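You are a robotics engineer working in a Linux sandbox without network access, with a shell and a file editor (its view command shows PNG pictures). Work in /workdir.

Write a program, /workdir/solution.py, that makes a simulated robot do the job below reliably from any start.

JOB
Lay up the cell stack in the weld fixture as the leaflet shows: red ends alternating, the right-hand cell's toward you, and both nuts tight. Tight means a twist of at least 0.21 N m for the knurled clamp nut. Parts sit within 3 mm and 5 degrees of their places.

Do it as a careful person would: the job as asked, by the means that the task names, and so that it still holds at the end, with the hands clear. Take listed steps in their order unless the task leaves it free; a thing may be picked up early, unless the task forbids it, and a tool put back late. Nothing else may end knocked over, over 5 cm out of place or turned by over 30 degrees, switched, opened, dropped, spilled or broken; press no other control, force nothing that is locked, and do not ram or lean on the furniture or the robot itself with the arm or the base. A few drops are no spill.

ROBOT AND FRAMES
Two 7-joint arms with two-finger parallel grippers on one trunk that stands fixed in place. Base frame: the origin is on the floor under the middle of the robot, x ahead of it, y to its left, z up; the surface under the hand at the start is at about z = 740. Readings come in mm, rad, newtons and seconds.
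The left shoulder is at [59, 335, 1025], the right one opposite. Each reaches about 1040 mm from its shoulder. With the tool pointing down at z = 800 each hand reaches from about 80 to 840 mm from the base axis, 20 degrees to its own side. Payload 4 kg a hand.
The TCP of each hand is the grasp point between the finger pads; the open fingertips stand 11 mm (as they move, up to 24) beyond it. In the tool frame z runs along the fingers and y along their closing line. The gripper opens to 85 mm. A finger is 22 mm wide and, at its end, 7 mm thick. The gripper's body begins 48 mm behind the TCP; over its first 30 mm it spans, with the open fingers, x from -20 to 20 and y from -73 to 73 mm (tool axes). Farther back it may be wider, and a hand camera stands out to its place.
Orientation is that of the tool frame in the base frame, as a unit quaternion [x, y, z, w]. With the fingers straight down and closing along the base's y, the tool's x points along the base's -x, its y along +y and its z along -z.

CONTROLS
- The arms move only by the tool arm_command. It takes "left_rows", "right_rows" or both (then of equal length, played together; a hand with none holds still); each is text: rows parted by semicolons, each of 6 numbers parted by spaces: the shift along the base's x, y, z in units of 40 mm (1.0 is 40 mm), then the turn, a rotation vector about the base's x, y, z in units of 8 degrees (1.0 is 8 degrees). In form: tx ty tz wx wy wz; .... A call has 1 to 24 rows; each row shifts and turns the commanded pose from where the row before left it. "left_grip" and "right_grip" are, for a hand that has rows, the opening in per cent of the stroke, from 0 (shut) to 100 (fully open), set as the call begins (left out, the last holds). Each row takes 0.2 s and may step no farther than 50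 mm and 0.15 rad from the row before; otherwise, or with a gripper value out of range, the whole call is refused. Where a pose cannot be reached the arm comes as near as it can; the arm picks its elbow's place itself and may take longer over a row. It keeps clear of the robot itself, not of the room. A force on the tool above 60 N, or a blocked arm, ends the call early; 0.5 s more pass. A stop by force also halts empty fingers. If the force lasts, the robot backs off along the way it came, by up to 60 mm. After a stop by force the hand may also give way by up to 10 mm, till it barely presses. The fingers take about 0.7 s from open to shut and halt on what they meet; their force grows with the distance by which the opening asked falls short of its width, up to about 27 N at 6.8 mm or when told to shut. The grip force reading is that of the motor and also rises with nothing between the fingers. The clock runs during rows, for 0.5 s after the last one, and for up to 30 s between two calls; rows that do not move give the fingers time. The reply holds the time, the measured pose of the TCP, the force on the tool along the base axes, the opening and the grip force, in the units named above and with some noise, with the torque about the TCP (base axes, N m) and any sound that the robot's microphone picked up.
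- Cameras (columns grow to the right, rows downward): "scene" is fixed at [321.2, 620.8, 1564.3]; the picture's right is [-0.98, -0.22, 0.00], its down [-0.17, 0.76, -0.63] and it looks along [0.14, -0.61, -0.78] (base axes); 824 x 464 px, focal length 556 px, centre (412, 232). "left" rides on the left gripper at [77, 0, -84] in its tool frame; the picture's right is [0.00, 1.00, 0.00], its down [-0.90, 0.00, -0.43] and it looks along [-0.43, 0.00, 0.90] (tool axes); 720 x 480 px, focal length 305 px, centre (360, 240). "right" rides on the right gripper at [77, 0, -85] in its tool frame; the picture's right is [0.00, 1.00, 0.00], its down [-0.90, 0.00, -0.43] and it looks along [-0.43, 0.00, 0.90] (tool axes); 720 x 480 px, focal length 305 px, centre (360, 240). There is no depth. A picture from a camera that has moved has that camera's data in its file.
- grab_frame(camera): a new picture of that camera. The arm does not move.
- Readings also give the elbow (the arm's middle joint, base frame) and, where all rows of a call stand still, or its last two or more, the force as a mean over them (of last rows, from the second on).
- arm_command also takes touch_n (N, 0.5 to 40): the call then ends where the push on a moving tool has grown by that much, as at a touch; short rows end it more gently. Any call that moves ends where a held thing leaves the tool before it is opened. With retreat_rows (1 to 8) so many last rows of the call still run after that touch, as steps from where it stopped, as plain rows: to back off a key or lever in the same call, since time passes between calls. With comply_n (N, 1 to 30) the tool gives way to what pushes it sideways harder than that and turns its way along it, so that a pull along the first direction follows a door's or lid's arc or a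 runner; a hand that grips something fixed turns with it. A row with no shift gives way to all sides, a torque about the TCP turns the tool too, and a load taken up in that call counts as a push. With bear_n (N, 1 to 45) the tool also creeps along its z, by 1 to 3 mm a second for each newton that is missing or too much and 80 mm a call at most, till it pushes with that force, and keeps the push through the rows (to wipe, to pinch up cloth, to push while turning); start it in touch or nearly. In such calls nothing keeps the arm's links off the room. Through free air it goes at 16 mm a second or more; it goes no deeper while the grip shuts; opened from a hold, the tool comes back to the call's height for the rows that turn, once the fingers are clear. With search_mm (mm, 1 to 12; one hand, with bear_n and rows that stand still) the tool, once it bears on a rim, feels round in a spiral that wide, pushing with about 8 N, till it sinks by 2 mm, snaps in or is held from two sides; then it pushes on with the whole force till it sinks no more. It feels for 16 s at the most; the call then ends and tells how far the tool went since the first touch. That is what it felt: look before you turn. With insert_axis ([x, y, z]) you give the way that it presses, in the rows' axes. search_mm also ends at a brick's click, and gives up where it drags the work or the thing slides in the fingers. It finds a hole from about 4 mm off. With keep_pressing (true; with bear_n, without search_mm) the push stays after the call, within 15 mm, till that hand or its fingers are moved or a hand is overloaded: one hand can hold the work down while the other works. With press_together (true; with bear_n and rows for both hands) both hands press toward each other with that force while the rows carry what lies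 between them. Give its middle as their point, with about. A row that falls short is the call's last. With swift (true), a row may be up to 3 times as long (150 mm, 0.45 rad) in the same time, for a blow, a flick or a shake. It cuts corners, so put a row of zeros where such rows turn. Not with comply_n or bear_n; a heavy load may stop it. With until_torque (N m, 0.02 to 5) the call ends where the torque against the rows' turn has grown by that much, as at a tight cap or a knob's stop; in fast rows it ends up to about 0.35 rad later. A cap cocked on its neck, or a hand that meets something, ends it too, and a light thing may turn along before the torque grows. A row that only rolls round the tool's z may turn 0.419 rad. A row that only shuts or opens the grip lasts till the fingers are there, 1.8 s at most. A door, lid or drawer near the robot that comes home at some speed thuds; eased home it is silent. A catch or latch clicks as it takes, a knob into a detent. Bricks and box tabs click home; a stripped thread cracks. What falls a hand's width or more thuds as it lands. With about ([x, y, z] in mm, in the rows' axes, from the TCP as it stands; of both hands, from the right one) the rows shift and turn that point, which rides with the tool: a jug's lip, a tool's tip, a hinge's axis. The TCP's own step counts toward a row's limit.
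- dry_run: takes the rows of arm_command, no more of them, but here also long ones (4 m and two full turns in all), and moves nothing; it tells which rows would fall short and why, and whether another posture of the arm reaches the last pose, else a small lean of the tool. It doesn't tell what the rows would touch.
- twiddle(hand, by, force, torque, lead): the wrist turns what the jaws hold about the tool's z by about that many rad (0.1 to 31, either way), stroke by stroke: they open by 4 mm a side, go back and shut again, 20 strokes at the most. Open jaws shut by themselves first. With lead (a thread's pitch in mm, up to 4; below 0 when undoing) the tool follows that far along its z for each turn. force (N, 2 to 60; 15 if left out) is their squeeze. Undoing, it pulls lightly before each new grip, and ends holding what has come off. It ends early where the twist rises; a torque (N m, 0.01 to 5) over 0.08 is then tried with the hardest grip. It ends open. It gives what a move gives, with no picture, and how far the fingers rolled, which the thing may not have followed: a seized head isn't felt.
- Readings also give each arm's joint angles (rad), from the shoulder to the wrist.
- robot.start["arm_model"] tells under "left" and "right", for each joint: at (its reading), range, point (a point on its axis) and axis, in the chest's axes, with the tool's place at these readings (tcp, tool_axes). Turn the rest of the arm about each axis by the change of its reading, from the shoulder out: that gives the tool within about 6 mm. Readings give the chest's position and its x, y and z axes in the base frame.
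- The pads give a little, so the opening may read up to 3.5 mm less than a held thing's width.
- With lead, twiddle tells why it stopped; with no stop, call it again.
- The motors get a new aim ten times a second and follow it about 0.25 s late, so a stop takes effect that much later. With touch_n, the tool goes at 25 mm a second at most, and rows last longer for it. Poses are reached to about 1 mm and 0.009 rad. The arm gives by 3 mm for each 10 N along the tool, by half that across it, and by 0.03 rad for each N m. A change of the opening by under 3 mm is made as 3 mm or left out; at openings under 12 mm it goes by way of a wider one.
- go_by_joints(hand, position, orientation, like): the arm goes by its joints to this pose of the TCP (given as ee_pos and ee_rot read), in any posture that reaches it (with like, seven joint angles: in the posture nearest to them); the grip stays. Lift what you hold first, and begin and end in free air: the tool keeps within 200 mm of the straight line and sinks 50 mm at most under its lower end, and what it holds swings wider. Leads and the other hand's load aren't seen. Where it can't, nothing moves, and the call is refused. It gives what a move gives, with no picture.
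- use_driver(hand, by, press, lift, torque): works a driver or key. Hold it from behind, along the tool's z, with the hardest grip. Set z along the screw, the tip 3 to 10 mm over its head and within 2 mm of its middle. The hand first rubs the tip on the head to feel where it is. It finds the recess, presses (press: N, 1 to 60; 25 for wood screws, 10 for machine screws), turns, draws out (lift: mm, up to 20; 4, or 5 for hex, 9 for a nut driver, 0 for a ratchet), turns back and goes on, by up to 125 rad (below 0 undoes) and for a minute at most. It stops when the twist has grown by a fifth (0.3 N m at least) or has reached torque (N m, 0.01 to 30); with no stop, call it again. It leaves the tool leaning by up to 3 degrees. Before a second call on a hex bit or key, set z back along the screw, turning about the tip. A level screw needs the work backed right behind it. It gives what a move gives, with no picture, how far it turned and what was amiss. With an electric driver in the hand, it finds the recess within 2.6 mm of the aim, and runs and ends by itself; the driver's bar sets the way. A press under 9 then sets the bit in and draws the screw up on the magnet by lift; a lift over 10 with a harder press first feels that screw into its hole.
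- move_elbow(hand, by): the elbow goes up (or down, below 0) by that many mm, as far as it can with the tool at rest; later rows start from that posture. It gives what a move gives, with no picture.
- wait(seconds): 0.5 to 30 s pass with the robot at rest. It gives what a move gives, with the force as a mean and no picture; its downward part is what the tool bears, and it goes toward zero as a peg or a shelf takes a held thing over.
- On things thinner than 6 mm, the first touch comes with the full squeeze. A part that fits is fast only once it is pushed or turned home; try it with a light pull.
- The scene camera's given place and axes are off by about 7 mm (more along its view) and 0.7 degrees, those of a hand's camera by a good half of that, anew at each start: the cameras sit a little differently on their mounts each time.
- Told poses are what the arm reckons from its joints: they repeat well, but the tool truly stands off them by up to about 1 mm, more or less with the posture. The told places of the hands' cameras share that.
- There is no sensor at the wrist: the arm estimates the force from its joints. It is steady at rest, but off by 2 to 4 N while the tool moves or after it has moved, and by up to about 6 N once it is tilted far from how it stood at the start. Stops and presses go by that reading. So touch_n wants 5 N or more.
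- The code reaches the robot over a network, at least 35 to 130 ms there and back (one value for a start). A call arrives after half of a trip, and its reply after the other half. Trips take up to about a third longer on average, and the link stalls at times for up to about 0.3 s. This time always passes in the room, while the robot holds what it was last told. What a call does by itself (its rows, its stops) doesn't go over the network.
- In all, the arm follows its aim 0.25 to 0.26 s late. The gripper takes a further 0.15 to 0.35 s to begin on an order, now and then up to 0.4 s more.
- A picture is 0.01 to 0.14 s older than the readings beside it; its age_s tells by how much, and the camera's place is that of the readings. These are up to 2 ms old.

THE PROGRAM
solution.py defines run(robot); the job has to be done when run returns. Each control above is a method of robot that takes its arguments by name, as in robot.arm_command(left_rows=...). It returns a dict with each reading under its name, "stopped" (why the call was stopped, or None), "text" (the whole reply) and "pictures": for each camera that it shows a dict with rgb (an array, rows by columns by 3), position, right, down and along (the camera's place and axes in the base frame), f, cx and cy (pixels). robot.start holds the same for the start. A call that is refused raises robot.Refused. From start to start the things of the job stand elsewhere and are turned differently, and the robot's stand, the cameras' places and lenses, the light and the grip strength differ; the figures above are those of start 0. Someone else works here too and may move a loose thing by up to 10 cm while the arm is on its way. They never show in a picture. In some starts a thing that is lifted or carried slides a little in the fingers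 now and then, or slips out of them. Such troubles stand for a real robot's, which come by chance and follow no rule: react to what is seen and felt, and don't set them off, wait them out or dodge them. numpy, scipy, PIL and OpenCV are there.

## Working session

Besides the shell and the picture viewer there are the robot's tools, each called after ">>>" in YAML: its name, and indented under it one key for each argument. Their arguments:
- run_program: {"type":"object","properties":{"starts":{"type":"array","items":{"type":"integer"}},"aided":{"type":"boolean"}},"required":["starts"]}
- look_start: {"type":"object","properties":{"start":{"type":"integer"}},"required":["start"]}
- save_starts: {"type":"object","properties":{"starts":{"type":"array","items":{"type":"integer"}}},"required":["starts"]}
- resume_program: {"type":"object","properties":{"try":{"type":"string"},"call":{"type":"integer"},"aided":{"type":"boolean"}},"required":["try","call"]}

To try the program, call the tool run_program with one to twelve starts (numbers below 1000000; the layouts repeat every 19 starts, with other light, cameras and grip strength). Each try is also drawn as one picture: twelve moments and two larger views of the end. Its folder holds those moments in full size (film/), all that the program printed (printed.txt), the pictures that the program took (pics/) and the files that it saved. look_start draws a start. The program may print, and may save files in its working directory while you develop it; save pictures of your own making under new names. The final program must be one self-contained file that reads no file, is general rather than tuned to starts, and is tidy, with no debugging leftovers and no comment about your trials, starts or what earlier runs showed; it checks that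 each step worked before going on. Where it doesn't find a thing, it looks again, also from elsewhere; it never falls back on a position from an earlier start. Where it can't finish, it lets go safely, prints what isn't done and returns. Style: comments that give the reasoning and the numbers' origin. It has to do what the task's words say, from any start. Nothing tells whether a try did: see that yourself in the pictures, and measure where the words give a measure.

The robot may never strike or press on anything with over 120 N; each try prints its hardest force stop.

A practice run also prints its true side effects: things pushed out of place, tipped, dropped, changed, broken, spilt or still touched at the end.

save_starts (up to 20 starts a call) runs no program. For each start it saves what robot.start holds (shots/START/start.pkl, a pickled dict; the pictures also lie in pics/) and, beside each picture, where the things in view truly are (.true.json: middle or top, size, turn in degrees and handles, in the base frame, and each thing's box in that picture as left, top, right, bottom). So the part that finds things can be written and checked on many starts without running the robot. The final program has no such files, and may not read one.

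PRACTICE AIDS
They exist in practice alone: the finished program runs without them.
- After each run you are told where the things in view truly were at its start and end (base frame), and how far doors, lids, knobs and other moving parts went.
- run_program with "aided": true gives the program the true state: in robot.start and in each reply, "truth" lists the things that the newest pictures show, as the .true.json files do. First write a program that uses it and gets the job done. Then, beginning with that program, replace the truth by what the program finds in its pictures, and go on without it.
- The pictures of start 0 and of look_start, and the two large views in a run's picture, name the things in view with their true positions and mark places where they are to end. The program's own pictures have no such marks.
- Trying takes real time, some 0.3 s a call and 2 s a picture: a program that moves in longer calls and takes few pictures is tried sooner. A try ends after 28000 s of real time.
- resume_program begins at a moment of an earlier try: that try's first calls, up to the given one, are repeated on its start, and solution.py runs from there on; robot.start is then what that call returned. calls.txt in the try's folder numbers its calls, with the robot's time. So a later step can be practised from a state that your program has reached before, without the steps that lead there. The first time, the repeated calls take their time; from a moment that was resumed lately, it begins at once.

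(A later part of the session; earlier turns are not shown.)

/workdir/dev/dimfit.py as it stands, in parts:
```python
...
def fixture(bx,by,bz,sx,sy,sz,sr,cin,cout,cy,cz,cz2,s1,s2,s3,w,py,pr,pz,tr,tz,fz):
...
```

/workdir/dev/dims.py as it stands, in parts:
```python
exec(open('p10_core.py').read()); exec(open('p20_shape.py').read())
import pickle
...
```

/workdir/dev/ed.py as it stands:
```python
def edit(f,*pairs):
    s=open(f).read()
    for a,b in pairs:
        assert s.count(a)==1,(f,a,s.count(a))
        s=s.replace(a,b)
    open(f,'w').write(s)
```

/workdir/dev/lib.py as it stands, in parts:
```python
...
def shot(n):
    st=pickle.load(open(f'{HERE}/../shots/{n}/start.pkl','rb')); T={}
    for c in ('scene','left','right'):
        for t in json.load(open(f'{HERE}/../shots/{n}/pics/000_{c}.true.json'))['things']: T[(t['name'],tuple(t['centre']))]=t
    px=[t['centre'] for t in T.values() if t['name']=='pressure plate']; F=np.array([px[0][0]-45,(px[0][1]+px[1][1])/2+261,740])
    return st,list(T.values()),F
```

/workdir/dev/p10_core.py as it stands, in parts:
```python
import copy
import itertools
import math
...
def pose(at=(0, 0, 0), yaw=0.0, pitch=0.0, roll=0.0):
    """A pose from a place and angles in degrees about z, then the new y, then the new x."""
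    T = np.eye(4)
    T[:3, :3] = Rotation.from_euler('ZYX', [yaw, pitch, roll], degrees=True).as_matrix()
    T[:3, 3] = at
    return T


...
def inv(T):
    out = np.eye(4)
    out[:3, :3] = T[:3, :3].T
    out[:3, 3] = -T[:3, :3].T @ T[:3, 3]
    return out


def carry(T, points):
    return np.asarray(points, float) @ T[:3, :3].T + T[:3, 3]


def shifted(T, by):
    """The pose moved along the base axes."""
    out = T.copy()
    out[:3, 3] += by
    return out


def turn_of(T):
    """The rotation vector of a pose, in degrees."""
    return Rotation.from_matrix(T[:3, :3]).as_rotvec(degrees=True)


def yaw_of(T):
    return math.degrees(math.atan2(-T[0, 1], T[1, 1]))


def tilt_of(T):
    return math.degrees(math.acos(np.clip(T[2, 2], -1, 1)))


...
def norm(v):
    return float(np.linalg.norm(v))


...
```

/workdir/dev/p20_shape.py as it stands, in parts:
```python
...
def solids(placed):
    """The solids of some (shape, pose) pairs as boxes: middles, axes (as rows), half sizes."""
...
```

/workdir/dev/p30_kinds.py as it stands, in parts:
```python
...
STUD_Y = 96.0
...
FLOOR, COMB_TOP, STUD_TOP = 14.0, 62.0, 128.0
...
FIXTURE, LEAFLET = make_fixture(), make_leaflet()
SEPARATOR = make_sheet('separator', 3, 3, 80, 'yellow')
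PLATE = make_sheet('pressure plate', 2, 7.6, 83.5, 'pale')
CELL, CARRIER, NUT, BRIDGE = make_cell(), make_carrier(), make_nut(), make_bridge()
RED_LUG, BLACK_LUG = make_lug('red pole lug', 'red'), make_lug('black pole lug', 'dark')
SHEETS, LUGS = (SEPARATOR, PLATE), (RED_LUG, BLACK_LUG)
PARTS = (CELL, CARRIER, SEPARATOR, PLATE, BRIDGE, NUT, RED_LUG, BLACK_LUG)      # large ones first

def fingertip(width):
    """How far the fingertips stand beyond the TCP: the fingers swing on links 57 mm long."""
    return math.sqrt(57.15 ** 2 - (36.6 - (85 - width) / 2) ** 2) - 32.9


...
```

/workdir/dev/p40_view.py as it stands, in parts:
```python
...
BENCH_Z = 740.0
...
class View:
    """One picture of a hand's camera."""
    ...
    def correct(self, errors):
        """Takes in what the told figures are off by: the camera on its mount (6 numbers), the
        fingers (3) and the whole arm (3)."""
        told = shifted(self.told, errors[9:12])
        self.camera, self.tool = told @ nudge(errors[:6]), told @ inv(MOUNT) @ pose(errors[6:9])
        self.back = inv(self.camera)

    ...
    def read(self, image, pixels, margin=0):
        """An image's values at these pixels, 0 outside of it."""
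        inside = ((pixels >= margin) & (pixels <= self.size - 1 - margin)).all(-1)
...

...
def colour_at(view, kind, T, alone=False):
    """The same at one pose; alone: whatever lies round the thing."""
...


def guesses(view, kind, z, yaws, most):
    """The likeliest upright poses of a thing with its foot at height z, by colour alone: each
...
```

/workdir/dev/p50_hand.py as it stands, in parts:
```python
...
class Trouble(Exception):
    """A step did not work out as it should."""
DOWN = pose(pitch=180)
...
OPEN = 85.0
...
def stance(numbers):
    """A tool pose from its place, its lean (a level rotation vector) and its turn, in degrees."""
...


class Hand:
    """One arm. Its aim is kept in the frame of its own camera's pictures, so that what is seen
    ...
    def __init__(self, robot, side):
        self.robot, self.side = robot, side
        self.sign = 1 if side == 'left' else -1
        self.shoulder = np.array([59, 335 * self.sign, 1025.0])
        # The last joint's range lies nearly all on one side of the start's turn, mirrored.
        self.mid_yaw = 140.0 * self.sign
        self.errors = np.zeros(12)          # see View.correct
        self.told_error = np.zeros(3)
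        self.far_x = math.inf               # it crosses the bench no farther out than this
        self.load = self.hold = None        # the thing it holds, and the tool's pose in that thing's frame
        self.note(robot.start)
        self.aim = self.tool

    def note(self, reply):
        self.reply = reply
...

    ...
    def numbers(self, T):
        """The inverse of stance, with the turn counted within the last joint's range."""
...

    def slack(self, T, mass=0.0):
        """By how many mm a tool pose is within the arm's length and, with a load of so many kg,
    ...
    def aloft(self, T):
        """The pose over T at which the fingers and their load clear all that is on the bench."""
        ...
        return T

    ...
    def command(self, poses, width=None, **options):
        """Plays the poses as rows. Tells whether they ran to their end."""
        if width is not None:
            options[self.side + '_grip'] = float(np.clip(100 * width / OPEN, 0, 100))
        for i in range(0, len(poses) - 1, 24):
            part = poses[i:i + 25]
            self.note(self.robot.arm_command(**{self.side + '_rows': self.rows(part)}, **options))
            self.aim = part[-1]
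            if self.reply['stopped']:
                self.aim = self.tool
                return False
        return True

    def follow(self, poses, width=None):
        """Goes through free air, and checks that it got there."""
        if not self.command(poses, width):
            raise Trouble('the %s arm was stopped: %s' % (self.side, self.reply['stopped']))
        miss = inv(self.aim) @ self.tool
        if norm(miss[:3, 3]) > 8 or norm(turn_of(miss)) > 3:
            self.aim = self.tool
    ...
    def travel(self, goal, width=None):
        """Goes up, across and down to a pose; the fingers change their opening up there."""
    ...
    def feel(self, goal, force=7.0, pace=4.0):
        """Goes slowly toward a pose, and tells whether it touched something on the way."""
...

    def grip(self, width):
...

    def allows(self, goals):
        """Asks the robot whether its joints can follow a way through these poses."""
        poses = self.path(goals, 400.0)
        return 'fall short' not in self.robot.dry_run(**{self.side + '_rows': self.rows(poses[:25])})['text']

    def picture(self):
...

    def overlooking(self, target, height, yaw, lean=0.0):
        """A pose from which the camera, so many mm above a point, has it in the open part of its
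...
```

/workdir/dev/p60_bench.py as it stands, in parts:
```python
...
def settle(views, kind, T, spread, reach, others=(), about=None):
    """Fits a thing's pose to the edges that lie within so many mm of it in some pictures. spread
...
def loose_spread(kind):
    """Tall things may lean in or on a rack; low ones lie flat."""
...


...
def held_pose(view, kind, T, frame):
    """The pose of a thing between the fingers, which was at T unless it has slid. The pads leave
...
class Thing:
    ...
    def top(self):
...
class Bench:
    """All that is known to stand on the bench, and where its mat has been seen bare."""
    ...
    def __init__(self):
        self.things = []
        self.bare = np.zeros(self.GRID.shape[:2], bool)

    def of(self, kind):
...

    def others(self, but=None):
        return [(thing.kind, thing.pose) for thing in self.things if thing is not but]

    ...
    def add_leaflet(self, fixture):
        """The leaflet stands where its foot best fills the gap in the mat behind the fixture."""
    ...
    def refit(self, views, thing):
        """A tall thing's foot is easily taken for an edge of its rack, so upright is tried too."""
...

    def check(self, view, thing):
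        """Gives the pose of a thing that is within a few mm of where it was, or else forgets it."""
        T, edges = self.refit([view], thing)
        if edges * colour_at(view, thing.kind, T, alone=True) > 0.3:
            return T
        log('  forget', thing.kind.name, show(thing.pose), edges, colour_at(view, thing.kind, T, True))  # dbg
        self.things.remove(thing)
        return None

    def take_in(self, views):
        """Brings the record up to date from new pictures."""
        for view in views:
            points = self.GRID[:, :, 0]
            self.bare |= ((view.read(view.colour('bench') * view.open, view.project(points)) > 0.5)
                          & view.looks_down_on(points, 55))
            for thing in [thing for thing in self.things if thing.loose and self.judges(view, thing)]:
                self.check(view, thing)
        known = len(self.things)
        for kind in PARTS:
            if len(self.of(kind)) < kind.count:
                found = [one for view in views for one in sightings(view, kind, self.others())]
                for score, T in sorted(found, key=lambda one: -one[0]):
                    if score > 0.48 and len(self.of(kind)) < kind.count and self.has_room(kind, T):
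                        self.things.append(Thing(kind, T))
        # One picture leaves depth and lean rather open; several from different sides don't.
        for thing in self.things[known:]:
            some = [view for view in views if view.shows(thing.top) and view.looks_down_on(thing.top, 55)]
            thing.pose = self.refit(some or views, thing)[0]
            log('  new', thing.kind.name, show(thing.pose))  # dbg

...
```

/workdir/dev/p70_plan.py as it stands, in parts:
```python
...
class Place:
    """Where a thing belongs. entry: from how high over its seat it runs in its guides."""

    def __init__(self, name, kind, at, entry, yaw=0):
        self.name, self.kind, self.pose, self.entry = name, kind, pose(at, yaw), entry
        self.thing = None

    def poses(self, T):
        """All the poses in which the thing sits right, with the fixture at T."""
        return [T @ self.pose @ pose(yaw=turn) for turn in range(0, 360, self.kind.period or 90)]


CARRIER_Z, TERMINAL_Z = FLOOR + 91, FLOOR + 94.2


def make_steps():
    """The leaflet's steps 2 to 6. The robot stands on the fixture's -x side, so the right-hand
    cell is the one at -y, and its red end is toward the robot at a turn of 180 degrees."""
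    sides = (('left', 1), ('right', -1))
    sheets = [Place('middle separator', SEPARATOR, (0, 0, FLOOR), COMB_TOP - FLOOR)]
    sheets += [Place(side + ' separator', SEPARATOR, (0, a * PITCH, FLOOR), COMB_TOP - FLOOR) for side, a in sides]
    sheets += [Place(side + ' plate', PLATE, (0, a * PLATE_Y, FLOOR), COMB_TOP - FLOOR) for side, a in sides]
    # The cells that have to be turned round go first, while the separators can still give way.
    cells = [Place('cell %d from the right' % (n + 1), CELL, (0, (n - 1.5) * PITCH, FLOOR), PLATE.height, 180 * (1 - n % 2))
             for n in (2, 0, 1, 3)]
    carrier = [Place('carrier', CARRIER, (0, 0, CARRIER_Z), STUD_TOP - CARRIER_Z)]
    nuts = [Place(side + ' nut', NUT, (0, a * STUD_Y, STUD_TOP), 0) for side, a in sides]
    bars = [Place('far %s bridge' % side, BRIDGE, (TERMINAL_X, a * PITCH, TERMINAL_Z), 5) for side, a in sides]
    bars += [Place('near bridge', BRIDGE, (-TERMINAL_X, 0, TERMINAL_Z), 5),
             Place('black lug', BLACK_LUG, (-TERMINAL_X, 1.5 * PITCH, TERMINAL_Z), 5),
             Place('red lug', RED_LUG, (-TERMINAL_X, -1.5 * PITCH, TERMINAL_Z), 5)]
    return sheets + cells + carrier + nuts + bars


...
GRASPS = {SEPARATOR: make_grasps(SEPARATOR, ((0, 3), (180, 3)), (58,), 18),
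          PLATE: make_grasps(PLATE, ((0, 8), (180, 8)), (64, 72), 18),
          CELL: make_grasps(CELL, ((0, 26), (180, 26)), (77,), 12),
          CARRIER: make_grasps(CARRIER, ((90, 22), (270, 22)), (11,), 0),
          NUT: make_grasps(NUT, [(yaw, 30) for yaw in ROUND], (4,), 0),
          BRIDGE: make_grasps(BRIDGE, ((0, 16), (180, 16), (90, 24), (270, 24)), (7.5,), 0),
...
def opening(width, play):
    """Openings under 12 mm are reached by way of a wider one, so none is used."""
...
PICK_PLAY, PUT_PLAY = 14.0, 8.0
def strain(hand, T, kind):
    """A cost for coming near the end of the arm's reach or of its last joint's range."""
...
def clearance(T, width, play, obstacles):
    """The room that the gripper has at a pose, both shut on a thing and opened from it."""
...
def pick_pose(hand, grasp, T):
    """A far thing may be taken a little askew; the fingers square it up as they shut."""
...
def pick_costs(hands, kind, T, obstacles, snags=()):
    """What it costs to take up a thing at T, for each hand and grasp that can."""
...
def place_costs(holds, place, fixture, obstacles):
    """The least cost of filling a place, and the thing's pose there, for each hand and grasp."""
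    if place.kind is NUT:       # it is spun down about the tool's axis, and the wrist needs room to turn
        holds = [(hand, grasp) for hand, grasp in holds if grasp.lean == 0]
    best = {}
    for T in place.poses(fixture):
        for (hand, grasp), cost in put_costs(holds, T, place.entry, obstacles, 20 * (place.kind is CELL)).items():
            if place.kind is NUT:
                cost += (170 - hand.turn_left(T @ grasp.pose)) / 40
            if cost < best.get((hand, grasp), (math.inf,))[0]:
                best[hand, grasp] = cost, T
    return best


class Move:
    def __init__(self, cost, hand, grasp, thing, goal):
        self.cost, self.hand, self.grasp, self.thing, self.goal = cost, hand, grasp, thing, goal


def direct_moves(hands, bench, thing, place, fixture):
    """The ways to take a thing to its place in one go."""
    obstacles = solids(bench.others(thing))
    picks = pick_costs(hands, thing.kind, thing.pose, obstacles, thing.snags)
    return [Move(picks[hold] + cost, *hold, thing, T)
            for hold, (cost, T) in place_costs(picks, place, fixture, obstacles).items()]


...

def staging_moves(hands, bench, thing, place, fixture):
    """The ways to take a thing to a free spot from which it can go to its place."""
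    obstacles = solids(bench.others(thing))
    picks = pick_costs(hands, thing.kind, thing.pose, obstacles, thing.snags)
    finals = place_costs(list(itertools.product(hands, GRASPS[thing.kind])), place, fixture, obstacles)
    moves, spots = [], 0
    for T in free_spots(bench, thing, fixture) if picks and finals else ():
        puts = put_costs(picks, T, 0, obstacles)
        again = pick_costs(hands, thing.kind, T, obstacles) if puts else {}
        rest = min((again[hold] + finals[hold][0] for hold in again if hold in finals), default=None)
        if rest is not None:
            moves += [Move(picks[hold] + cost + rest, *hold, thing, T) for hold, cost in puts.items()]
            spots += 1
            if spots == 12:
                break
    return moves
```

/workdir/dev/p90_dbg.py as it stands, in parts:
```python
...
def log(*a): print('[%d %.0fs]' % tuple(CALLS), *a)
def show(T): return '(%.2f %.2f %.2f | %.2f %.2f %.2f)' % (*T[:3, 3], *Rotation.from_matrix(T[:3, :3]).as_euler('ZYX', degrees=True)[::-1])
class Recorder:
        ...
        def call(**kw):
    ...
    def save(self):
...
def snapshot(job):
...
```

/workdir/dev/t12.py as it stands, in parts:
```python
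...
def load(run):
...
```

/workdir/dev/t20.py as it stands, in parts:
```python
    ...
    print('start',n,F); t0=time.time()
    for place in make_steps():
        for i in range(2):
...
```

```bash
cd /workdir/dev
cat > p80_job.py <<'E'


# ---------------------------------------------------------------- the job

class Job:
    def __init__(self, robot):
        self.robot = robot
        self.hands = [Hand(robot, 'right'), Hand(robot, 'left')]
        self.bench = Bench()
        self.places = make_steps()
        self.fixture = None
        self.busy = None        # the hand that is out over the bench
        self.move = None        # the move that it is making

    # ------------------------------------------------------------ looking round

    def park(self, hand):
        hand.travel(stance([330, 400 * hand.sign, 1050, 0, 0, 50 * hand.sign]), OPEN)

    def use(self, hand):
        """Only one hand is over the bench at a time."""
        for other in self.hands:
            if other is not hand and self.busy in (other, None):
                self.park(other)
        self.busy = hand

    def look(self, hand, target, height, yaw, lean=0.0):
        """A picture of a point. It is of use even if the arm doesn't quite get there."""
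        self.use(hand)
        with contextlib.suppress(Trouble):
            hand.travel(hand.overlooking(target, height, yaw, lean), OPEN)
        return hand.picture()

    def spot_fixture(self, views):
        """The fixture's rough pose from these pictures, or else from new ones of the bench."""
        stations = [(hand, np.array([x, 150 * hand.sign, BENCH_Z])) for x in (550, 400, 700) for hand in self.hands]
        while True:
            found = [one for view in views for one in guesses(view, FIXTURE, BENCH_Z, np.arange(-28, 29, 4), 1)]
            log('spot', [(round(s, 2), show(T)) for s, T in found])  # dbg
            if found:
                return max(found, key=lambda one: one[0])[1]
            if not stations:
                raise Trouble('the weld fixture is not to be seen')
            views = [self.look(*stations.pop(0), 380, 0)]

    def calibrate(self, hand, T):
        """Measures a hand's camera against the fixture, seen from three sides. A right fit
        meets about 0.7 of the edges."""
        for turn in (0, 15, 30):
            views = [self.look(hand, carry(T, (0, 0, 30)), 260, hand.sign * (yaw + turn), lean)
                     for yaw, lean in ((5, 15), (90, 0), (180, -20))]
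            errors, T, quality = calibrate(views, self.spot_fixture(views[::-1][:1 + turn]))
            log('calibrated', hand.side, errors, quality, show(T))  # dbg
            if quality > 0.5:
                break
        else:
            raise Trouble('the weld fixture could not be measured')
        if self.fixture is None:
            self.fixture = Thing(FIXTURE, pose((*T[:2, 3], BENCH_Z), yaw_of(T)), loose=False)
            self.bench.things.append(self.fixture)
        hand.errors = np.r_[errors, self.fixture.pose[:3, 3] - T[:3, 3]]
        for view in views:
            view.correct(hand.errors)
        return views

    def sweep(self, hand, turn=0):
        """Pictures of a hand's half of the bench: behind the fixture, the rack, and the front."""
        s, middle = hand.sign, self.fixture.pose[:3, 3]
        back, front = ((200, 420), (420, 170)) if s > 0 else ((0, -260), (-290, -60))
        stations = [((120, y, 0), 320, 180 - turn, -22) for y in back] + [((40, 270 * s, 50), 290, 5 + turn, 0)]
        stations += [((-150, y, 0), 320, 5 + turn, -8) for y in front]
        return [self.look(hand, middle + at, height, s * yaw, lean) for at, height, yaw, lean in stations]

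    def survey(self):
        T = self.spot_fixture([View(self.robot.start['pictures'][hand.side], OPEN, hand.errors) for hand in self.hands])
        views = []
        for hand in self.hands:
            views += self.calibrate(hand, T) + self.sweep(hand)
            T = self.fixture.pose
        self.bench.take_in(views)
        self.bench.add_leaflet(T)
        for hand in self.hands:
            hand.far_x = T[0, 3] + 120

    def search(self, kind):
        """Looks for a missing thing: from three sides where one was lost, then all over the bench."""
        near = self.bench.lost.get(kind, self.fixture.pose[:3, 3])
        hands = sorted(self.hands, key=lambda hand: norm(hand.shoulder - near))
        looks = itertools.chain(([self.look(hands[0], near, 280, hands[0].sign * yaw)] for yaw in (5, 95, 185)),
                                (self.sweep(hand, turn) for turn in (0, 70) for hand in hands))
        for views in looks:
            self.bench.take_in(views)
            if len(self.bench.of(kind)) == kind.count:
                return

    # ------------------------------------------------------------ taking up

    def inspect(self, move):
        """Looks at a thing from close above. Gives the picture, if all there is as was planned for."""
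        hand, thing = move.hand, move.thing
        before, known = thing.pose, list(self.bench.things)
        yaw = hand.numbers(pick_pose(hand, move.grasp, before))[5]
        # From a little to one side, a tall thing shows its face, and with that its lean.
        aside = pose(yaw=yaw)[:3, 1] * (55 if thing.kind.height > 50 else 0)
        aside *= np.sign(aside @ (hand.shoulder - thing.top))
        view = self.look(hand, thing.top + aside, 200, yaw, min(max(move.grasp.lean, -12), 12))
        self.bench.check(view, thing)
        self.bench.take_in([view])
        change = inv(before) @ thing.pose
        log('  inspect', self.bench.things == known, show(change))  # dbg
        return view if self.bench.things == known and norm(change[:3, 3]) < 5 and norm(turn_of(change)) < 5 else None

    def pick(self, move, view):
        hand, grasp, thing = move.hand, move.grasp, move.thing
        kind = thing.kind
        over = (kind.height - grasp.low + 8) * Z
        hand.travel(shifted(pick_pose(hand, grasp, thing.pose), over), opening(grasp.width, PICK_PLAY))
        close = hand.picture()
        T, (_, edges) = settle([view, close], kind, thing.pose, loose_spread(kind), 2.5, self.bench.others(thing))
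        log('  hover', round(edges, 2), round(colour_at(close, kind, T, True), 2), show(inv(thing.pose) @ T), show(T))  # dbg
        if edges * colour_at(close, kind, T, alone=True) < 0.25:
            raise Trouble('the %s is no longer where it was' % kind.name)
        thing.pose = move.origin = T
        tool = pick_pose(hand, grasp, T)
        hand.move(shifted(tool, over - 3 * Z))
        if hand.feel(tool) and hand.tool[2, 3] > tool[2, 3] + 2.5:
            thing.snags.append(yaw_of(tool))
            raise Trouble('the fingers met something beside the %s' % kind.name)
        hand.grip(0)
        log('  gripped', hand.width, hand.reply[hand.side + '_finger_force'], hand.force, show(inv(tool) @ hand.tool))  # dbg
        # The reading may be up to 3.5 mm under a held thing's width.
        if not max(grasp.width - 4, 0.5) < hand.width < grasp.width + 2.5:
            thing.snags.append(yaw_of(tool))
            hand.grip(opening(grasp.width, PICK_PLAY))
            raise Trouble('the fingers did not shut on the %s as they should' % kind.name)
        # The pads square the thing up, so only its place and its pitch between them are left open.
        T = inv(T @ grasp.frame) @ hand.tool
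        hand.hold = grasp.frame @ pose((T[0, 3], 0, T[2, 3]), pitch=math.degrees(math.atan2(-T[0, 2], -T[2, 2]))) @ DOWN
        hand.load, hand.held_width, thing.loose = thing, hand.width, False
        hand.move(shifted(hand.aim, 30 * Z), 10.0)

    # ------------------------------------------------------------ setting down

    def gauge(self, move, view):
        """Measures how the thing sits in the fingers."""
        hand, thing = move.hand, move.thing
        T = held_pose(view, thing.kind, thing.pose, move.grasp.frame)
        log('  in hand', show(inv(thing.pose @ move.grasp.frame) @ T @ move.grasp.frame), 'w', hand.width)  # dbg
        thing.pose, hand.hold = T, inv(T) @ view.tool

    def sight(self, move):
        """Takes a picture, and from it measures both the thing and its goal, so that the
        camera's and the arm's errors drop out. The busbars go by the carrier's windows."""
        view = move.hand.picture()
        # Close over the comb, a sheet's foot can't be told from the slot behind it.
        if move.thing.kind not in SHEETS:
            self.gauge(move, view)
        anchor = self.bench.of(CARRIER)[0] if move.thing.kind in BUSBARS else self.fixture
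        T, (edges,) = settle([view], anchor.kind, anchor.pose, (1, 1, 1, 0.1, 0.1, 0.2), 2, self.bench.others(anchor),
                             pose(carry(anchor.pose, (0, 0, 60 * (anchor.kind is FIXTURE)))))
        seen = T @ inv(self.fixture.pose @ pose((0, 0, CARRIER_Z * (anchor.kind is CARRIER)))) @ move.goal
        log('  anchor', round(edges, 2), show(inv(move.goal) @ seen), 'miss', show(inv(seen) @ move.thing.pose))  # dbg
        return seen

    def let_go(self, move, T):
        """Opens the fingers from a thing that is to rest at T, and draws them up off it."""
        hand, thing = move.hand, move.thing
        thing.pose, hand.load = T, None
        hand.grip(opening(move.grasp.width, PUT_PLAY))
        hand.move(shifted(hand.aim, (thing.kind.height - move.grasp.low + 10) * Z), 8.0)

    def set_down(self, move, T):
        """Stands a thing on the mat, or back in its rack, and lets go when that bears it."""
        hand = move.hand
        hand.travel(shifted(T @ hand.hold, 45 * Z))
        self.gauge(move, hand.picture())
        hand.move(shifted(T @ hand.hold, 35 * Z))
        hand.feel(shifted(T @ hand.hold, -4 * Z))
        log('  set down', show(inv(T) @ hand.tool @ inv(hand.hold)), hand.force)  # dbg
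        self.let_go(move, T)
        move.thing.loose = True

    def line_up(self, move, offset):
        """Brings the thing to just over its guides, and gives its goal as seen from there."""
        hand, entry = move.hand, move.place.entry
        # A sheet first stops where the camera sees its foot against the fixture's plain floor.
        first = (move.goal @ move.grasp.frame)[:3, :3] @ ((35, 0, 30) if move.thing.kind in SHEETS else (0, 0, 20))
        hand.travel(shifted(move.goal @ hand.hold, first + entry * Z))
        self.gauge(move, hand.picture())
        seen = shifted(move.goal, offset)
        # Small moves end up to 1 mm off, so it closes in till one ends well.
        for height in (12, 8, 5, 3):
            hand.move(shifted(seen @ hand.hold, (entry + height) * Z))
            seen = shifted(self.sight(move), offset)
            miss = inv(seen) @ move.thing.pose
            if height < 12 and norm(miss[:2, 3]) < 0.5 and tilt_of(miss) < 0.5:
                break
        return seen

    def insert(self, move):
        """Feeds a thing into its place by feel. If it catches, it is lifted, measured again and
        tried a little to one side."""
        hand, place, kind = move.hand, move.place, move.thing.kind
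        obstacles = solids(self.bench.others(move.thing))
        for dx, dy in ((0, 0), (0, 0), (0, 0.8), (0, -0.8), (1, 0), (-1, 0)):
            seen = self.line_up(move, (dx, dy, 0))
            # Beside a neighbour the fingers can't follow a cell to the floor; it slides the last bit.
            short = next((z for z in range(25) if clearance(shifted(move.goal @ hand.hold, z * Z), move.grasp.width,
                                                            PUT_PLAY, obstacles) > 1), 25) * (kind is CELL)
            hand.feel(shifted(seen @ hand.hold, (short or -3) * Z), 8.0)
            left = (inv(seen) @ hand.tool @ inv(hand.hold))[2, 3]
            log('  fed', bool(hand.reply['stopped']), 'short', short, show(inv(seen) @ hand.tool @ inv(hand.hold)), hand.force)  # dbg
            if left < short + min(place.entry / 2, 6):
                break
            log('  CAUGHT'); hand.picture()  # dbg
            hand.move(shifted(hand.aim, (place.entry + 20 - left) * Z), 8.0)
        else:
            raise Trouble('the %s did not go in' % place.name)
        place.thing = move.thing
        if kind is NUT:
            self.tighten(move)
        self.let_go(move, shifted(move.goal, -place.thread * Z))

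    def twiddle(self, hand, by, torque):
        """Turns a nut down, and tells whether the twist rose. The stud is M8, so 1.25 mm a turn."""
        hand.note(self.robot.twiddle(hand=hand.side, by=by, force=20, torque=torque, lead=1.25))
        hand.aim = hand.tool
        log('  twiddle', torque, hand.reply.get('fingers rolled'), hand.reply['stopped'], hand.numbers(hand.aim))  # dbg
        return bool(hand.reply['stopped'])

    def tighten(self, move):
        """Spins a nut down till it stops twice running at 0.3 N m. As the wrist's reading of a twist
        can be 0.2 N m off, it then gets a last turn up to 0.45 N m or till the pads slip."""
        hand, stops = move.hand, []
        hand.load = None
        tight = shifted(move.goal @ move.grasp.pose, -move.place.thread * Z)
        while len(stops) < 8 and stops[-2:] != [True, True]:
            stops.append(self.twiddle(hand, 31, 0.3))
            # The open fingers go back onto the stud's axis, 3 mm up for the turns of the next call.
            level = pose(tight[:3, 3] + 3 * Z, yaw_of(hand.aim)) @ DOWN
            hand.follow([hand.aim, level, level])
        self.twiddle(hand, 1.5, 0.45)
        hand.unwind()

    def press(self, move):
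        """Pushes a thing that stands proud down into its guides, one finger each side of its middle."""
        hand, thing = move.hand, move.thing
        tools = [thing.pose @ pose((0, 0, thing.kind.height + fingertip(45)), move.grasp.yaw + turn) @ DOWN
                 for turn in (90, -90)]
        tool = min(tools, key=lambda tool: strain(hand, tool, thing.kind))
        hand.travel(shifted(tool, 8 * Z), 45)
        hand.feel(shifted(tool, (move.goal[2, 3] - thing.pose[2, 3] - 4) * Z), 14.0)
        hand.move(shifted(hand.aim, 25 * Z))

    def seated(self, hand, place):
        """Looks whether a thing sits in its place, and measures it."""
        thing = place.thing
        seat = min(place.seats(self.fixture.pose), key=lambda T: norm(turn_of(inv(T) @ thing.pose)))
        yaw = hand.numbers(hand.aim)[5]
        views = [self.look(hand, thing.top + pose(yaw=yaw)[:3, 1] * aside, 170, yaw) for aside in (-45, 45)]
        return self.bench.seated(views, thing, seat, place.entry + place.thread)

    def confirm(self, move):
        """Checks a thing in its place, and helps it home if it stands proud. If it doesn't get
        there, it counts as loose again."""
        place, thing = move.place, move.thing
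        for attempt in range(3):
            if self.seated(move.hand, place):
                return
            over = norm(thing.pose[:2, 3] - move.goal[:2, 3]) < 4
            if thing not in self.bench.things or not over or thing.kind in BUSBARS or attempt == 2:
                break
            if thing.kind is NUT:
                move.hand.travel(thing.pose @ move.grasp.pose, opening(move.grasp.width, PICK_PLAY))
                self.tighten(move)
            else:
                self.press(move)
        place.thing, thing.loose = None, True
        raise Trouble('the %s does not sit right' % place.name)

    # ------------------------------------------------------------ the steps

    def choose(self, moves):
        """The cheapest of the moves that the arm's joints allow."""
        for move in sorted(moves, key=lambda move: move.cost)[:12]:
            hand, take, leave = move.hand, pick_pose(move.hand, move.grasp, move.thing.pose), move.goal @ move.grasp.pose
            self.use(hand)
            over = shifted(leave, (move.place.entry + 15 if move.place else 15) * Z)
            if hand.allows([hand.aloft(take), take, hand.aloft(take), hand.aloft(leave), over, leave]):
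                return move
            log('  not allowed', hand.side, hand.numbers(take), hand.numbers(leave))  # dbg
        return None

    def plan(self, place):
        """The next move toward filling a place."""
        known = self.hands, self.bench, self.fixture.pose
        if place is self.places[0]:
            for thing in hemmed_in(*known, self.places):
                move = self.choose(staging_moves(*known, thing, next(p for p in self.places if p.kind is thing.kind)))
                if move:
                    return move
        if not self.bench.loose(place.kind):
            self.search(place.kind)
        things = self.bench.loose(place.kind)
        if not things:
            raise Trouble('no %s was found standing on the bench' % place.kind.name)
        moves = [move for thing in things for move in direct_moves(*known, thing, place)]
        # A move by way of a free spot takes longer, so it is weighed only where the direct ones are awkward.
        move = self.choose([move for move in moves if move.cost < AWKWARD])
        move = move or self.choose([move for move in moves if move.cost >= AWKWARD]
                                   + [move for thing in things for move in staging_moves(*known, thing, place)])
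        if not move:
            raise Trouble('no %s can be reached' % place.kind.name)
        return move

    def advance(self, place):
        """Makes one move toward filling a place."""
        move = self.move = self.plan(place)
        log(place.name, 'direct' if move.place else 'STAGE ' + move.thing.kind.name, move.hand.side, 'cost %.1f' % move.cost, 'grasp', move.grasp.yaw, move.grasp.lean, move.grasp.low, show(move.thing.pose), '->', show(move.goal))  # dbg
        view = self.inspect(move)
        if view:
            self.pick(move, view)
            if move.place:
                self.insert(move)
                self.confirm(move)
            else:
                self.set_down(move, move.goal)

    def free_hand(self):
        """After a trouble: what is still held goes back where it came from, and what has left the
        fingers will have to be found again."""
        hand = self.busy
        if hand.load and not hand.lost_load():
            with contextlib.suppress(Trouble):
                self.set_down(self.move, self.move.origin)
        if hand.load and hand.lost_load():
            hand.load.pose = hand.tool @ inv(hand.hold)
            self.bench.forget(hand.load)
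            hand.load = None

    def do(self):
        self.survey()
        for place in self.places:
            for _ in range(10):
                if not place.thing:
                    snapshot(self)  # dbg
                    try:
                        self.advance(place)
                    except Trouble as trouble:
                        print('Trouble:', trouble)
                        log('TROUBLE', trouble)  # dbg
                        place.troubles += 1
                        self.free_hand()
                        if place.troubles > 2: raise  # dbg
            if not place.thing:
                raise Trouble('the %s is not in its place' % place.name)
        self.park(self.busy)
        print('Done.')


def run(robot):
    robot = Recorder(robot)  # dbg
    try:
        Job(robot).do()
    except Trouble as trouble:
        print('Not done:', trouble)
    finally:  # dbg
        robot.save()  # dbg
E
python3 - <<'E'
from ed import edit
edit('p10_core.py',("import copy\n","import contextlib\nimport copy\n"))
edit('p30_kinds.py',("SHEETS, LUGS = (SEPARATOR, PLATE), (RED_LUG, BLACK_LUG)\n","SHEETS, LUGS, BUSBARS = (SEPARATOR, PLATE), (RED_LUG, BLACK_LUG), (BRIDGE, RED_LUG, BLACK_LUG)\n"))
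edit('p50_hand.py',
("in that thing's frame\n","in that thing's frame\n        self.held_width = 0.0\n"),
('''            if self.reply['stopped']:
                self.aim = self.tool
                return False
        return True
''','''            if self.reply['stopped']:
                self.aim = self.tool
            if self.load and self.lost_load():
                raise Trouble('the %s slipped out of the fingers' % self.load.kind.name)
            if self.reply['stopped']:
                return False
        return True

    def lost_load(self):
        return self.width < self.held_width - 2
'''),
('''    def allows(''','''    def unwind(self):
        """Rolls the last joint back to the middle of its range, where its turn can't be mistaken."""
        turn = self.sign * math.degrees(self.reply[self.side + '_joint angles'][6])
        self.follow([pose(self.aim[:3, 3], yaw) @ shifted(self.aim, -self.aim[:3, 3])
                     for yaw in np.linspace(0, turn, int(abs(turn) / 7) + 2)])

    def allows('''))
edit('p60_bench.py',
('''        self.bare = np.zeros(self.GRID.shape[:2], bool)
''','''        self.lost = {}          # for each kind, where one was last missed
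        self.bare = np.zeros(self.GRID.shape[:2], bool)
'''),
('''    def others(self''','''    def loose(self, kind):
        return [thing for thing in self.of(kind) if thing.loose]

    def forget(self, thing):
        self.things.remove(thing)
        self.lost[thing.kind] = np.r_[thing.top[:2], BENCH_Z]

    def others(self'''),
('''        """Gives the pose of a thing that is within a few mm of where it was, or else forgets it."""
        T, edges = self.refit([view], thing)
        if edges * colour_at(view, thing.kind, T, alone=True) > 0.3:
            return T
        log('  forget', thing.kind.name, show(thing.pose), edges, colour_at(view, thing.kind, T, True))  # dbg
        self.things.remove(thing)
        return None
''','''        """Measures a thing that is within a few mm of where it was, or else forgets it."""
        T, edges = self.refit([view], thing)
        if edges * colour_at(view, thing.kind, T, alone=True) < 0.3:
            log('  FORGET', thing.kind.name, show(thing.pose), edges, colour_at(view, thing.kind, T, True))  # dbg
            self.forget(thing)
        elif sure or norm(thing.top - carry(T, (0, 0, thing.kind.height))) > 3:
            thing.pose = T

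    def seated(self, views, thing, seat, proud):
        """Measures a thing that should be at its seat, but may stand up to so many mm proud of it.
        The job allows 3 mm and 5 degrees; a nut has to be down to within its last turn."""
        kind = thing.kind
        spread = (2, 1.5, 3, 1, 1.5, 3 if kind.period else 1e-3) if kind is not NUT else (0.5, 0.5, 3, 0.3, 0.3, 1e-3)
        fits = [settle(views, kind, shifted(seat, z * Z), spread, 3, self.others(thing))
                for z in np.arange(0, min(proud, 30) + 1, 4)]
        T, edges = max(fits, key=lambda one: one[1].mean())
        miss = inv(seat) @ T
        score = edges.mean() * max(colour_at(view, kind, T, alone=True) for view in views)
        log('  seated', edges, round(score, 2), show(miss), np.array([f[1].mean() for f in fits]))  # dbg
        thing.pose = T
        if score < 0.25:
            self.forget(thing)
            return False
        return norm(miss[:2, 3]) < 2.5 and norm(turn_of(miss)) < 4.5 and miss[2, 3] < (1.2 if kind is NUT else 2.5)
'''),
("def check(self, view, thing):","def check(self, view, thing, sure=True):"),
("                self.check(view, thing)\n","                self.check(view, thing, sure=False)\n"))
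edit('p70_plan.py',
('''    """Where a thing belongs. entry: from how high over its seat it runs in its guides."""

    def __init__(self, name, kind, at, entry, yaw=0):
        self.name, self.kind, self.pose, self.entry = name, kind, pose(at, yaw), entry
        self.thing = None

    def poses(self, T):
        """All the poses in which the thing sits right, with the fixture at T."""
        return [T @ self.pose @ pose(yaw=turn) for turn in range(0, 360, self.kind.period or 90)]


CARRIER_Z, TERMINAL_Z = FLOOR + 91, FLOOR + 94.2
''','''    """Where a thing belongs. entry: how far it slides down its guides; thread: how far it is
    screwed down after that."""

    def __init__(self, name, kind, at, entry, yaw=0, thread=0.0):
        self.name, self.kind, self.pose, self.entry, self.thread = name, kind, pose(at, yaw), entry, thread
        self.thing, self.troubles = None, 0

    def seats(self, T):
        """All the poses in which the thing sits right, with the fixture at T."""
        return [T @ self.pose @ pose(yaw=turn) for turn in range(0, 360, self.kind.period or 90)]


CARRIER_Z, TERMINAL_Z, NUT_Z = FLOOR + 91, FLOOR + 94.8, FLOOR + 99.5
'''),
("(0, a * STUD_Y, STUD_TOP), 0) for","(0, a * STUD_Y, NUT_Z), 3, thread=STUD_TOP - 3 - NUT_Z) for"),
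("    for T in place.poses(fixture):\n","    for T in place.seats(shifted(fixture, place.thread * Z)):\n"),
('''    def __init__(self, cost, hand, grasp, thing, goal):
        self.cost, self.hand, self.grasp, self.thing, self.goal = cost, hand, grasp, thing, goal


def direct_moves(hands, bench, thing, place, fixture):''','''    """A hand takes a thing from its origin to a goal: its place, or else a free spot."""

    def __init__(self, cost, hand, grasp, thing, goal, place=None):
        self.cost, self.hand, self.grasp, self.thing = cost, hand, grasp, thing
        self.origin, self.goal, self.place = thing.pose, goal, place


AWKWARD = 7.0       # an easy move costs 0 to 3


def direct_moves(hands, bench, fixture, thing, place):'''),
("*hold, thing, T)\n            for hold, (cost, T)","*hold, thing, T, place)\n            for hold, (cost, T)"),
('''def staging_moves(hands, bench, thing, place, fixture):
    """The ways to take a thing to a free spot from which it can go to its place."""
''','''def staging_moves(hands, bench, fixture, thing, place):
    """The ways to take a thing to a free spot from which it can go to its place."""
    if thing.kind in SHEETS:        # they don't stand by themselves
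        return []
'''))
open('p70_plan.py','a').write('''

def hemmed_in(hands, bench, fixture, places):
    """The low things that will be much harder to get at once the stack stands beside them."""
    stack = [(place.kind, place.seats(fixture)[0]) for place in places if place.kind in (PLATE, CELL, CARRIER)]
    for thing in [thing for kind in (NUT, *BUSBARS) for thing in bench.loose(kind)]:
        now = bench.others(thing)
        later = stack + [(kind, T) for kind, T in now if kind not in (*SHEETS, CELL, CARRIER)]
        costs = [min(pick_costs(hands, thing.kind, thing.pose, solids(some)).values(), default=99) for some in (now, later)]
        if costs[1] > max(costs[0] + 2, AWKWARD):
            yield thing
''')
s=open('t20.py').read()
s=s[:s.index('    for place in make_steps():')]+'''    places=make_steps(); known=hands,B,Fp
    def say(name,m): print('   ',name,'direct' if m.place else 'STAGE',m.hand.side,'%.1f'%m.cost,m.grasp.yaw,m.grasp.lean,m.grasp.low,show(inv(Fp)@m.thing.pose),show(inv(Fp)@m.goal))
    for t in list(hemmed_in(*known,places)):
        mv=staging_moves(*known,t,next(p for p in places if p.kind is t.kind))
        if not mv: print('   early NONE',t.kind.name); continue
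        m=min(mv,key=lambda m:m.cost); say('early '+t.kind.name,m); t.pose=m.goal
    for place in places:
        for i in range(4):
            things=B.loose(place.kind)
            mv=[m for t in things for m in direct_moves(*known,t,place)]
            if not [m for m in mv if m.cost<AWKWARD]: mv+=[m for t in things for m in staging_moves(*known,t,place)]
            if not mv:
                if things: print('   ',place.name,'NONE',[show(inv(Fp)@t.pose) for t in things])
                break
            m=min(mv,key=lambda m:m.cost)
            if not m.place or m.cost>4.5 or len(sys.argv)>1: say(place.name,m)
            m.thing.pose=m.goal
            if m.place:
                m.thing.loose=False; m.thing.pose=shifted(m.goal,-place.thread*Z)
                break
    print('  t',round(time.time()-t0))
'''
open('t20.py','w').write(s)
E
python3 t20.py
```

```text
start 0 [ 597. -114.  740.]
  t 8
start 1 [497. -64. 740.]
  t 7
start 2 [647. -64. 740.]
    right plate direct right 5.9 180 12 72 (45.00 -341.00 6.00 | 0.00 0.00 0.00) (0.00 -63.40 14.00 | 0.00 0.00 180.00)
    cell 1 from the right STAGE left 0.4 0 12 77 (35.00 240.00 6.00 | 0.00 0.00 0.00) (-200.00 -20.00 0.00 | 0.00 0.00 90.00)
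    cell 4 from the right STAGE left 3.9 0 0 77 (20.00 138.00 0.00 | 0.00 0.00 0.00) (-200.00 -20.00 0.00 | 0.00 0.00 90.00)
    left nut STAGE left 2.2 60 6 4 (-132.00 28.00 0.00 | 0.00 0.00 -50.00) (-200.00 -20.00 0.00 | 0.00 0.00 0.00)
    near bridge NONE ['(139.00 -32.00 0.00 | 0.00 0.00 -125.00)']
  t 18
start 3 [ 597. -114.  740.]
    red lug direct right 5.6 270 -6 7.5 (110.00 124.00 0.00 | 0.00 0.00 -80.00) (-55.00 -45.50 108.80 | 0.00 0.00 0.00)
  t 9
start 4 [ 647. -114.  740.]
    right plate direct right 6.4 180 -12 72 (45.00 -341.00 6.00 | 0.00 0.00 0.00) (0.00 -63.40 14.00 | 0.00 0.00 0.00)
    cell 1 from the right STAGE left 1.5 0 12 77 (35.00 240.00 6.00 | 0.00 0.00 0.00) (-160.00 340.00 0.00 | 0.00 0.00 180.00)
  t 13
start 5 [ 547. -164.  740.]
  t 9
start 6 [ 597. -114.  740.]
  t 8
start 7 [647. -64. 740.]
    right plate direct right 5.9 180 12 72 (45.00 -341.00 6.00 | 0.00 0.00 0.00) (0.00 -63.40 14.00 | 0.00 0.00 180.00)
    cell 1 from the right STAGE left 0.4 0 12 77 (35.00 182.00 6.00 | 0.00 0.00 0.00) (-180.00 0.00 0.00 | 0.00 0.00 90.00)
    cell 4 from the right STAGE left 10.5 180 12 77 (133.00 409.00 0.00 | 0.00 0.00 93.00) (-180.00 0.00 0.00 | 0.00 0.00 -90.00)
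    left nut STAGE left 2.3 90 12 4 (-126.00 60.00 0.00 | 0.00 0.00 -103.00) (-200.00 -20.00 0.00 | 0.00 0.00 0.00)
  t 14
start 8 [647. -64. 740.]
    right plate direct right 5.9 180 12 72 (45.00 -341.00 6.00 | 0.00 0.00 0.00) (0.00 -63.40 14.00 | 0.00 0.00 180.00)
    cell 1 from the right STAGE left 0.4 0 12 77 (35.00 182.00 6.00 | 0.00 0.00 0.00) (-220.00 0.00 0.00 | 0.00 0.00 90.00)
    cell 4 from the right STAGE left 10.5 180 36 77 (230.00 317.00 0.00 | 0.00 0.00 178.00) (-220.00 40.00 0.00 | 0.00 0.00 -90.00)
    near bridge STAGE left 14.3 270 0 7.5 (121.00 121.00 0.00 | 0.00 0.00 -20.00) (-200.00 0.00 0.00 | 0.00 0.00 90.00)
  t 13
start 9 [597. -14. 740.]
    left nut STAGE right 2.7 210 12 4 (-114.00 -44.00 0.00 | 0.00 0.00 150.00) (-220.00 -60.00 0.00 | 0.00 0.00 0.00)
  t 15
start 10 [547. -64. 740.]
  t 9
start 11 [647. -14. 740.]
    right plate direct right 5.3 0 18 72 (45.00 -341.00 6.00 | 0.00 0.00 0.00) (0.00 -63.40 14.00 | 0.00 0.00 0.00)
  t 6
start 12 [547. -14. 740.]
  t 5
start 13 [597. -64. 740.]
    cell 4 from the right direct left 5.4 180 -24 77 (205.00 315.00 0.00 | 0.00 0.00 -29.00) (0.00 45.49 14.00 | 0.00 0.00 0.00)
    black lug STAGE left 7.5 330 -18 7.5 (138.00 86.00 0.00 | 0.00 0.00 108.00) (-200.00 0.00 0.00 | 0.00 0.00 0.00)
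  t 14
start 14 [547. -64. 740.]
  t 7
start 15 [447.  36. 740.]
    left nut STAGE right 1.5 300 12 4 (-121.00 10.00 0.00 | 0.00 0.00 68.00) (-200.00 0.00 0.00 | 0.00 0.00 0.00)
  t 15
start 16 [547. -64. 740.]
  t 7
start 17 [ 447. -164.  740.]
  t 8
start 18 [497. -64. 740.]
  t 10
```

```bash
cd /workdir/dev; sed -i 's/^        if costs\[1\] > max/        log("  hemmed?", thing.kind.name, costs) if costs[1] > 4 else 0  # dbg\n&/' p70_plan.py; python3 t20.py 2 8 13 3 | grep -E "start|hemmed|NONE"; python3 - <<'E'
from lib import *
import json
for n in (2,8,13):
    st,T,F=shot(n); print(n,F,[(t['name'][:6],np.array(t['centre'])-F,t['yaw']) for t in T if t['centre'][0]-F[0]>90])
E
```

```text
start 2 [647. -64. 740.]
[0 0s]   hemmed? bridge busbar [99, 99]
    near bridge NONE ['(139.00 -32.00 0.00 | 0.00 0.00 -125.00)']
start 8 [647. -64. 740.]
[0 0s]   hemmed? bridge busbar [np.float64(12.323722360003282), np.float64(12.623722360003294)]
start 13 [597. -64. 740.]
[0 0s]   hemmed? black pole lug [np.float64(1.9978099412652086), np.float64(5.843239344720413)]
start 3 [ 597. -114.  740.]
2 [647. -64. 740.] [('bridge', array([139., -32.,  10.]), 145.0)]
8 [647. -64. 740.] [('prisma', array([230., 317.,  47.]), 88.0), ('bridge', array([121., 121.,  10.]), -110.0)]
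13 [597. -64. 740.] [('prisma', array([205., 315.,  47.]), -119.0), ('black ', array([138.,  86.,  11.]), 18.0)]
```

```bash
cd /workdir/dev; grep -i -E "leaflet|calibrated" ../runs/006_start2/printed.txt | head; cat > t26.py <<'E'
from lib import *
st,T,F=shot(2)
class R: start=st
hands=[Hand(R,'right'),Hand(R,'left')]; Fp=pose(F)
for P in (pose(F+[139,-32,0],-125),pose(F+[121,121,0],-20)):
  for h in hands:
    for g in GRASPS[BRIDGE]:
        if h.slack(P@g.pose)>-45:
            tool=pick_pose(h,g,P); c=[clearance(tool,g.width,PICK_PLAY,solids([o])) for o in ((FIXTURE,Fp),(LEAFLET,pose(F+[205,10,0])))]
            if min(c)>-8: print(h.side,g.yaw,g.lean,'slack %.0f strain %.1f askew %.0f'%(h.slack(tool),strain(h,tool,BRIDGE),norm(turn_of(inv(tool)@P@g.pose))),np.array(c))
  print()
E
python3 t26.py
```

```text
right 0 -18 slack 32 strain 0.6 askew 0 [-7. 10.]
right 0 -12 slack 7 strain 1.9 askew 0 [-4. 10.]
right 0 -6 slack 3 strain 2.1 askew 4 [-4.33 10.  ]
right 180 6 slack 3 strain 2.7 askew 4 [-4.33 10.  ]
right 180 12 slack 7 strain 2.3 askew 0 [-4. 10.]
right 180 18 slack 32 strain 0.9 askew 0 [-7. 10.]
right 90 6 slack 1 strain 2.0 askew 5 [-3.55 10.  ]
right 90 12 slack 3 strain 1.9 askew 2 [-2.31 10.  ]
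right 90 18 slack 10 strain 1.6 askew 0 [-4.99 10.  ]
right 270 -18 slack 10 strain 1.9 askew 0 [-4.99 10.  ]
right 270 -12 slack 3 strain 2.2 askew 2 [-2.31 10.  ]
right 270 -6 slack 1 strain 2.3 askew 5 [-3.55 10.  ]

right 0 18 slack 0 strain 2.0 askew 5 [-3.91 10.  ]
right 0 24 slack 2 strain 1.9 askew 2 [-0.44 10.  ]
right 0 30 slack 8 strain 1.6 askew 0 [ 2.17 10.  ]
right 0 36 slack 23 strain 0.9 askew 0 [ 2.6 10. ]
right 0 42 slack 36 strain 0.3 askew 0 [-0.28 10.  ]
right 180 -42 slack 36 strain 0.6 askew 0 [-0.28 10.  ]
right 180 -36 slack 23 strain 1.2 askew 0 [ 2.6 10. ]
right 180 -30 slack 8 strain 1.9 askew 0 [ 2.17 10.  ]
right 180 -24 slack 2 strain 2.2 askew 2 [-0.44 10.  ]
right 180 -18 slack 0 strain 2.3 askew 5 [-3.3 10. ]
right 90 12 slack 4 strain 2.3 askew 8 [ 0.89 10.  ]
right 90 18 slack 5 strain 2.2 askew 4 [ 0.84 10.  ]
right 90 24 slack 5 strain 2.2 askew 0 [ 0.68 10.  ]
right 270 -36 slack 45 strain 0.2 askew 0 [-4.99 10.  ]
right 270 -30 slack 26 strain 0.9 askew 0 [ 0.25 10.  ]
right 270 -24 slack 5 strain 1.9 askew 0 [ 0.68 10.  ]
right 270 -18 slack 5 strain 1.9 askew 4 [ 0.84 10.  ]
right 270 -12 slack 4 strain 2.0 askew 8 [ 0.89 10.  ]
left 0 0 slack 2 strain 3.8 askew 8 [ 0.68 10.  ]
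left 0 6 slack 2 strain 3.7 askew 2 [ 1.65 10.  ]
left 0 12 slack 25 strain 2.6 askew 0 [ 1.27 10.  ]
left 0 18 slack 59 strain 1.8 askew 0 [ 0.97 10.  ]
left 0 24 slack 93 strain 1.8 askew 0 [ 1.26 10.  ]
left 0 30 slack 125 strain 1.8 askew 0 [ 2.17 10.  ]
left 0 36 slack 155 strain 1.8 askew 0 [ 2.6 10. ]
left 0 42 slack 182 strain 1.8 askew 0 [-0.28 10.  ]
left 180 -42 slack 182 strain 0.3 askew 0 [-0.28 10.  ]
left 180 -36 slack 155 strain 0.3 askew 0 [ 2.6 10. ]
left 180 -30 slack 125 strain 0.3 askew 0 [ 2.17 10.  ]
left 180 -24 slack 93 strain 0.3 askew 0 [ 1.26 10.  ]
left 180 -18 slack 59 strain 0.3 askew 0 [ 0.97 10.  ]
left 180 -12 slack 25 strain 1.0 askew 0 [ 1.27 10.  ]
left 180 -6 slack 2 strain 2.2 askew 2 [ 1.65 10.  ]
left 180 0 slack 2 strain 2.2 askew 8 [ 0.68 10.  ]
left 90 -12 slack 1 strain 2.1 askew 8 [ 0.13 10.  ]
left 90 -6 slack 2 strain 2.0 askew 8 [ 0.44 10.  ]
left 90 0 slack 2 strain 2.0 askew 8 [ 1.07 10.  ]
left 270 0 slack 2 strain 2.3 askew 8 [ 1.07 10.  ]
left 270 6 slack 2 strain 2.3 askew 8 [ 0.44 10.  ]
left 270 12 slack 1 strain 2.4 askew 8 [ 0.13 10.  ]
```

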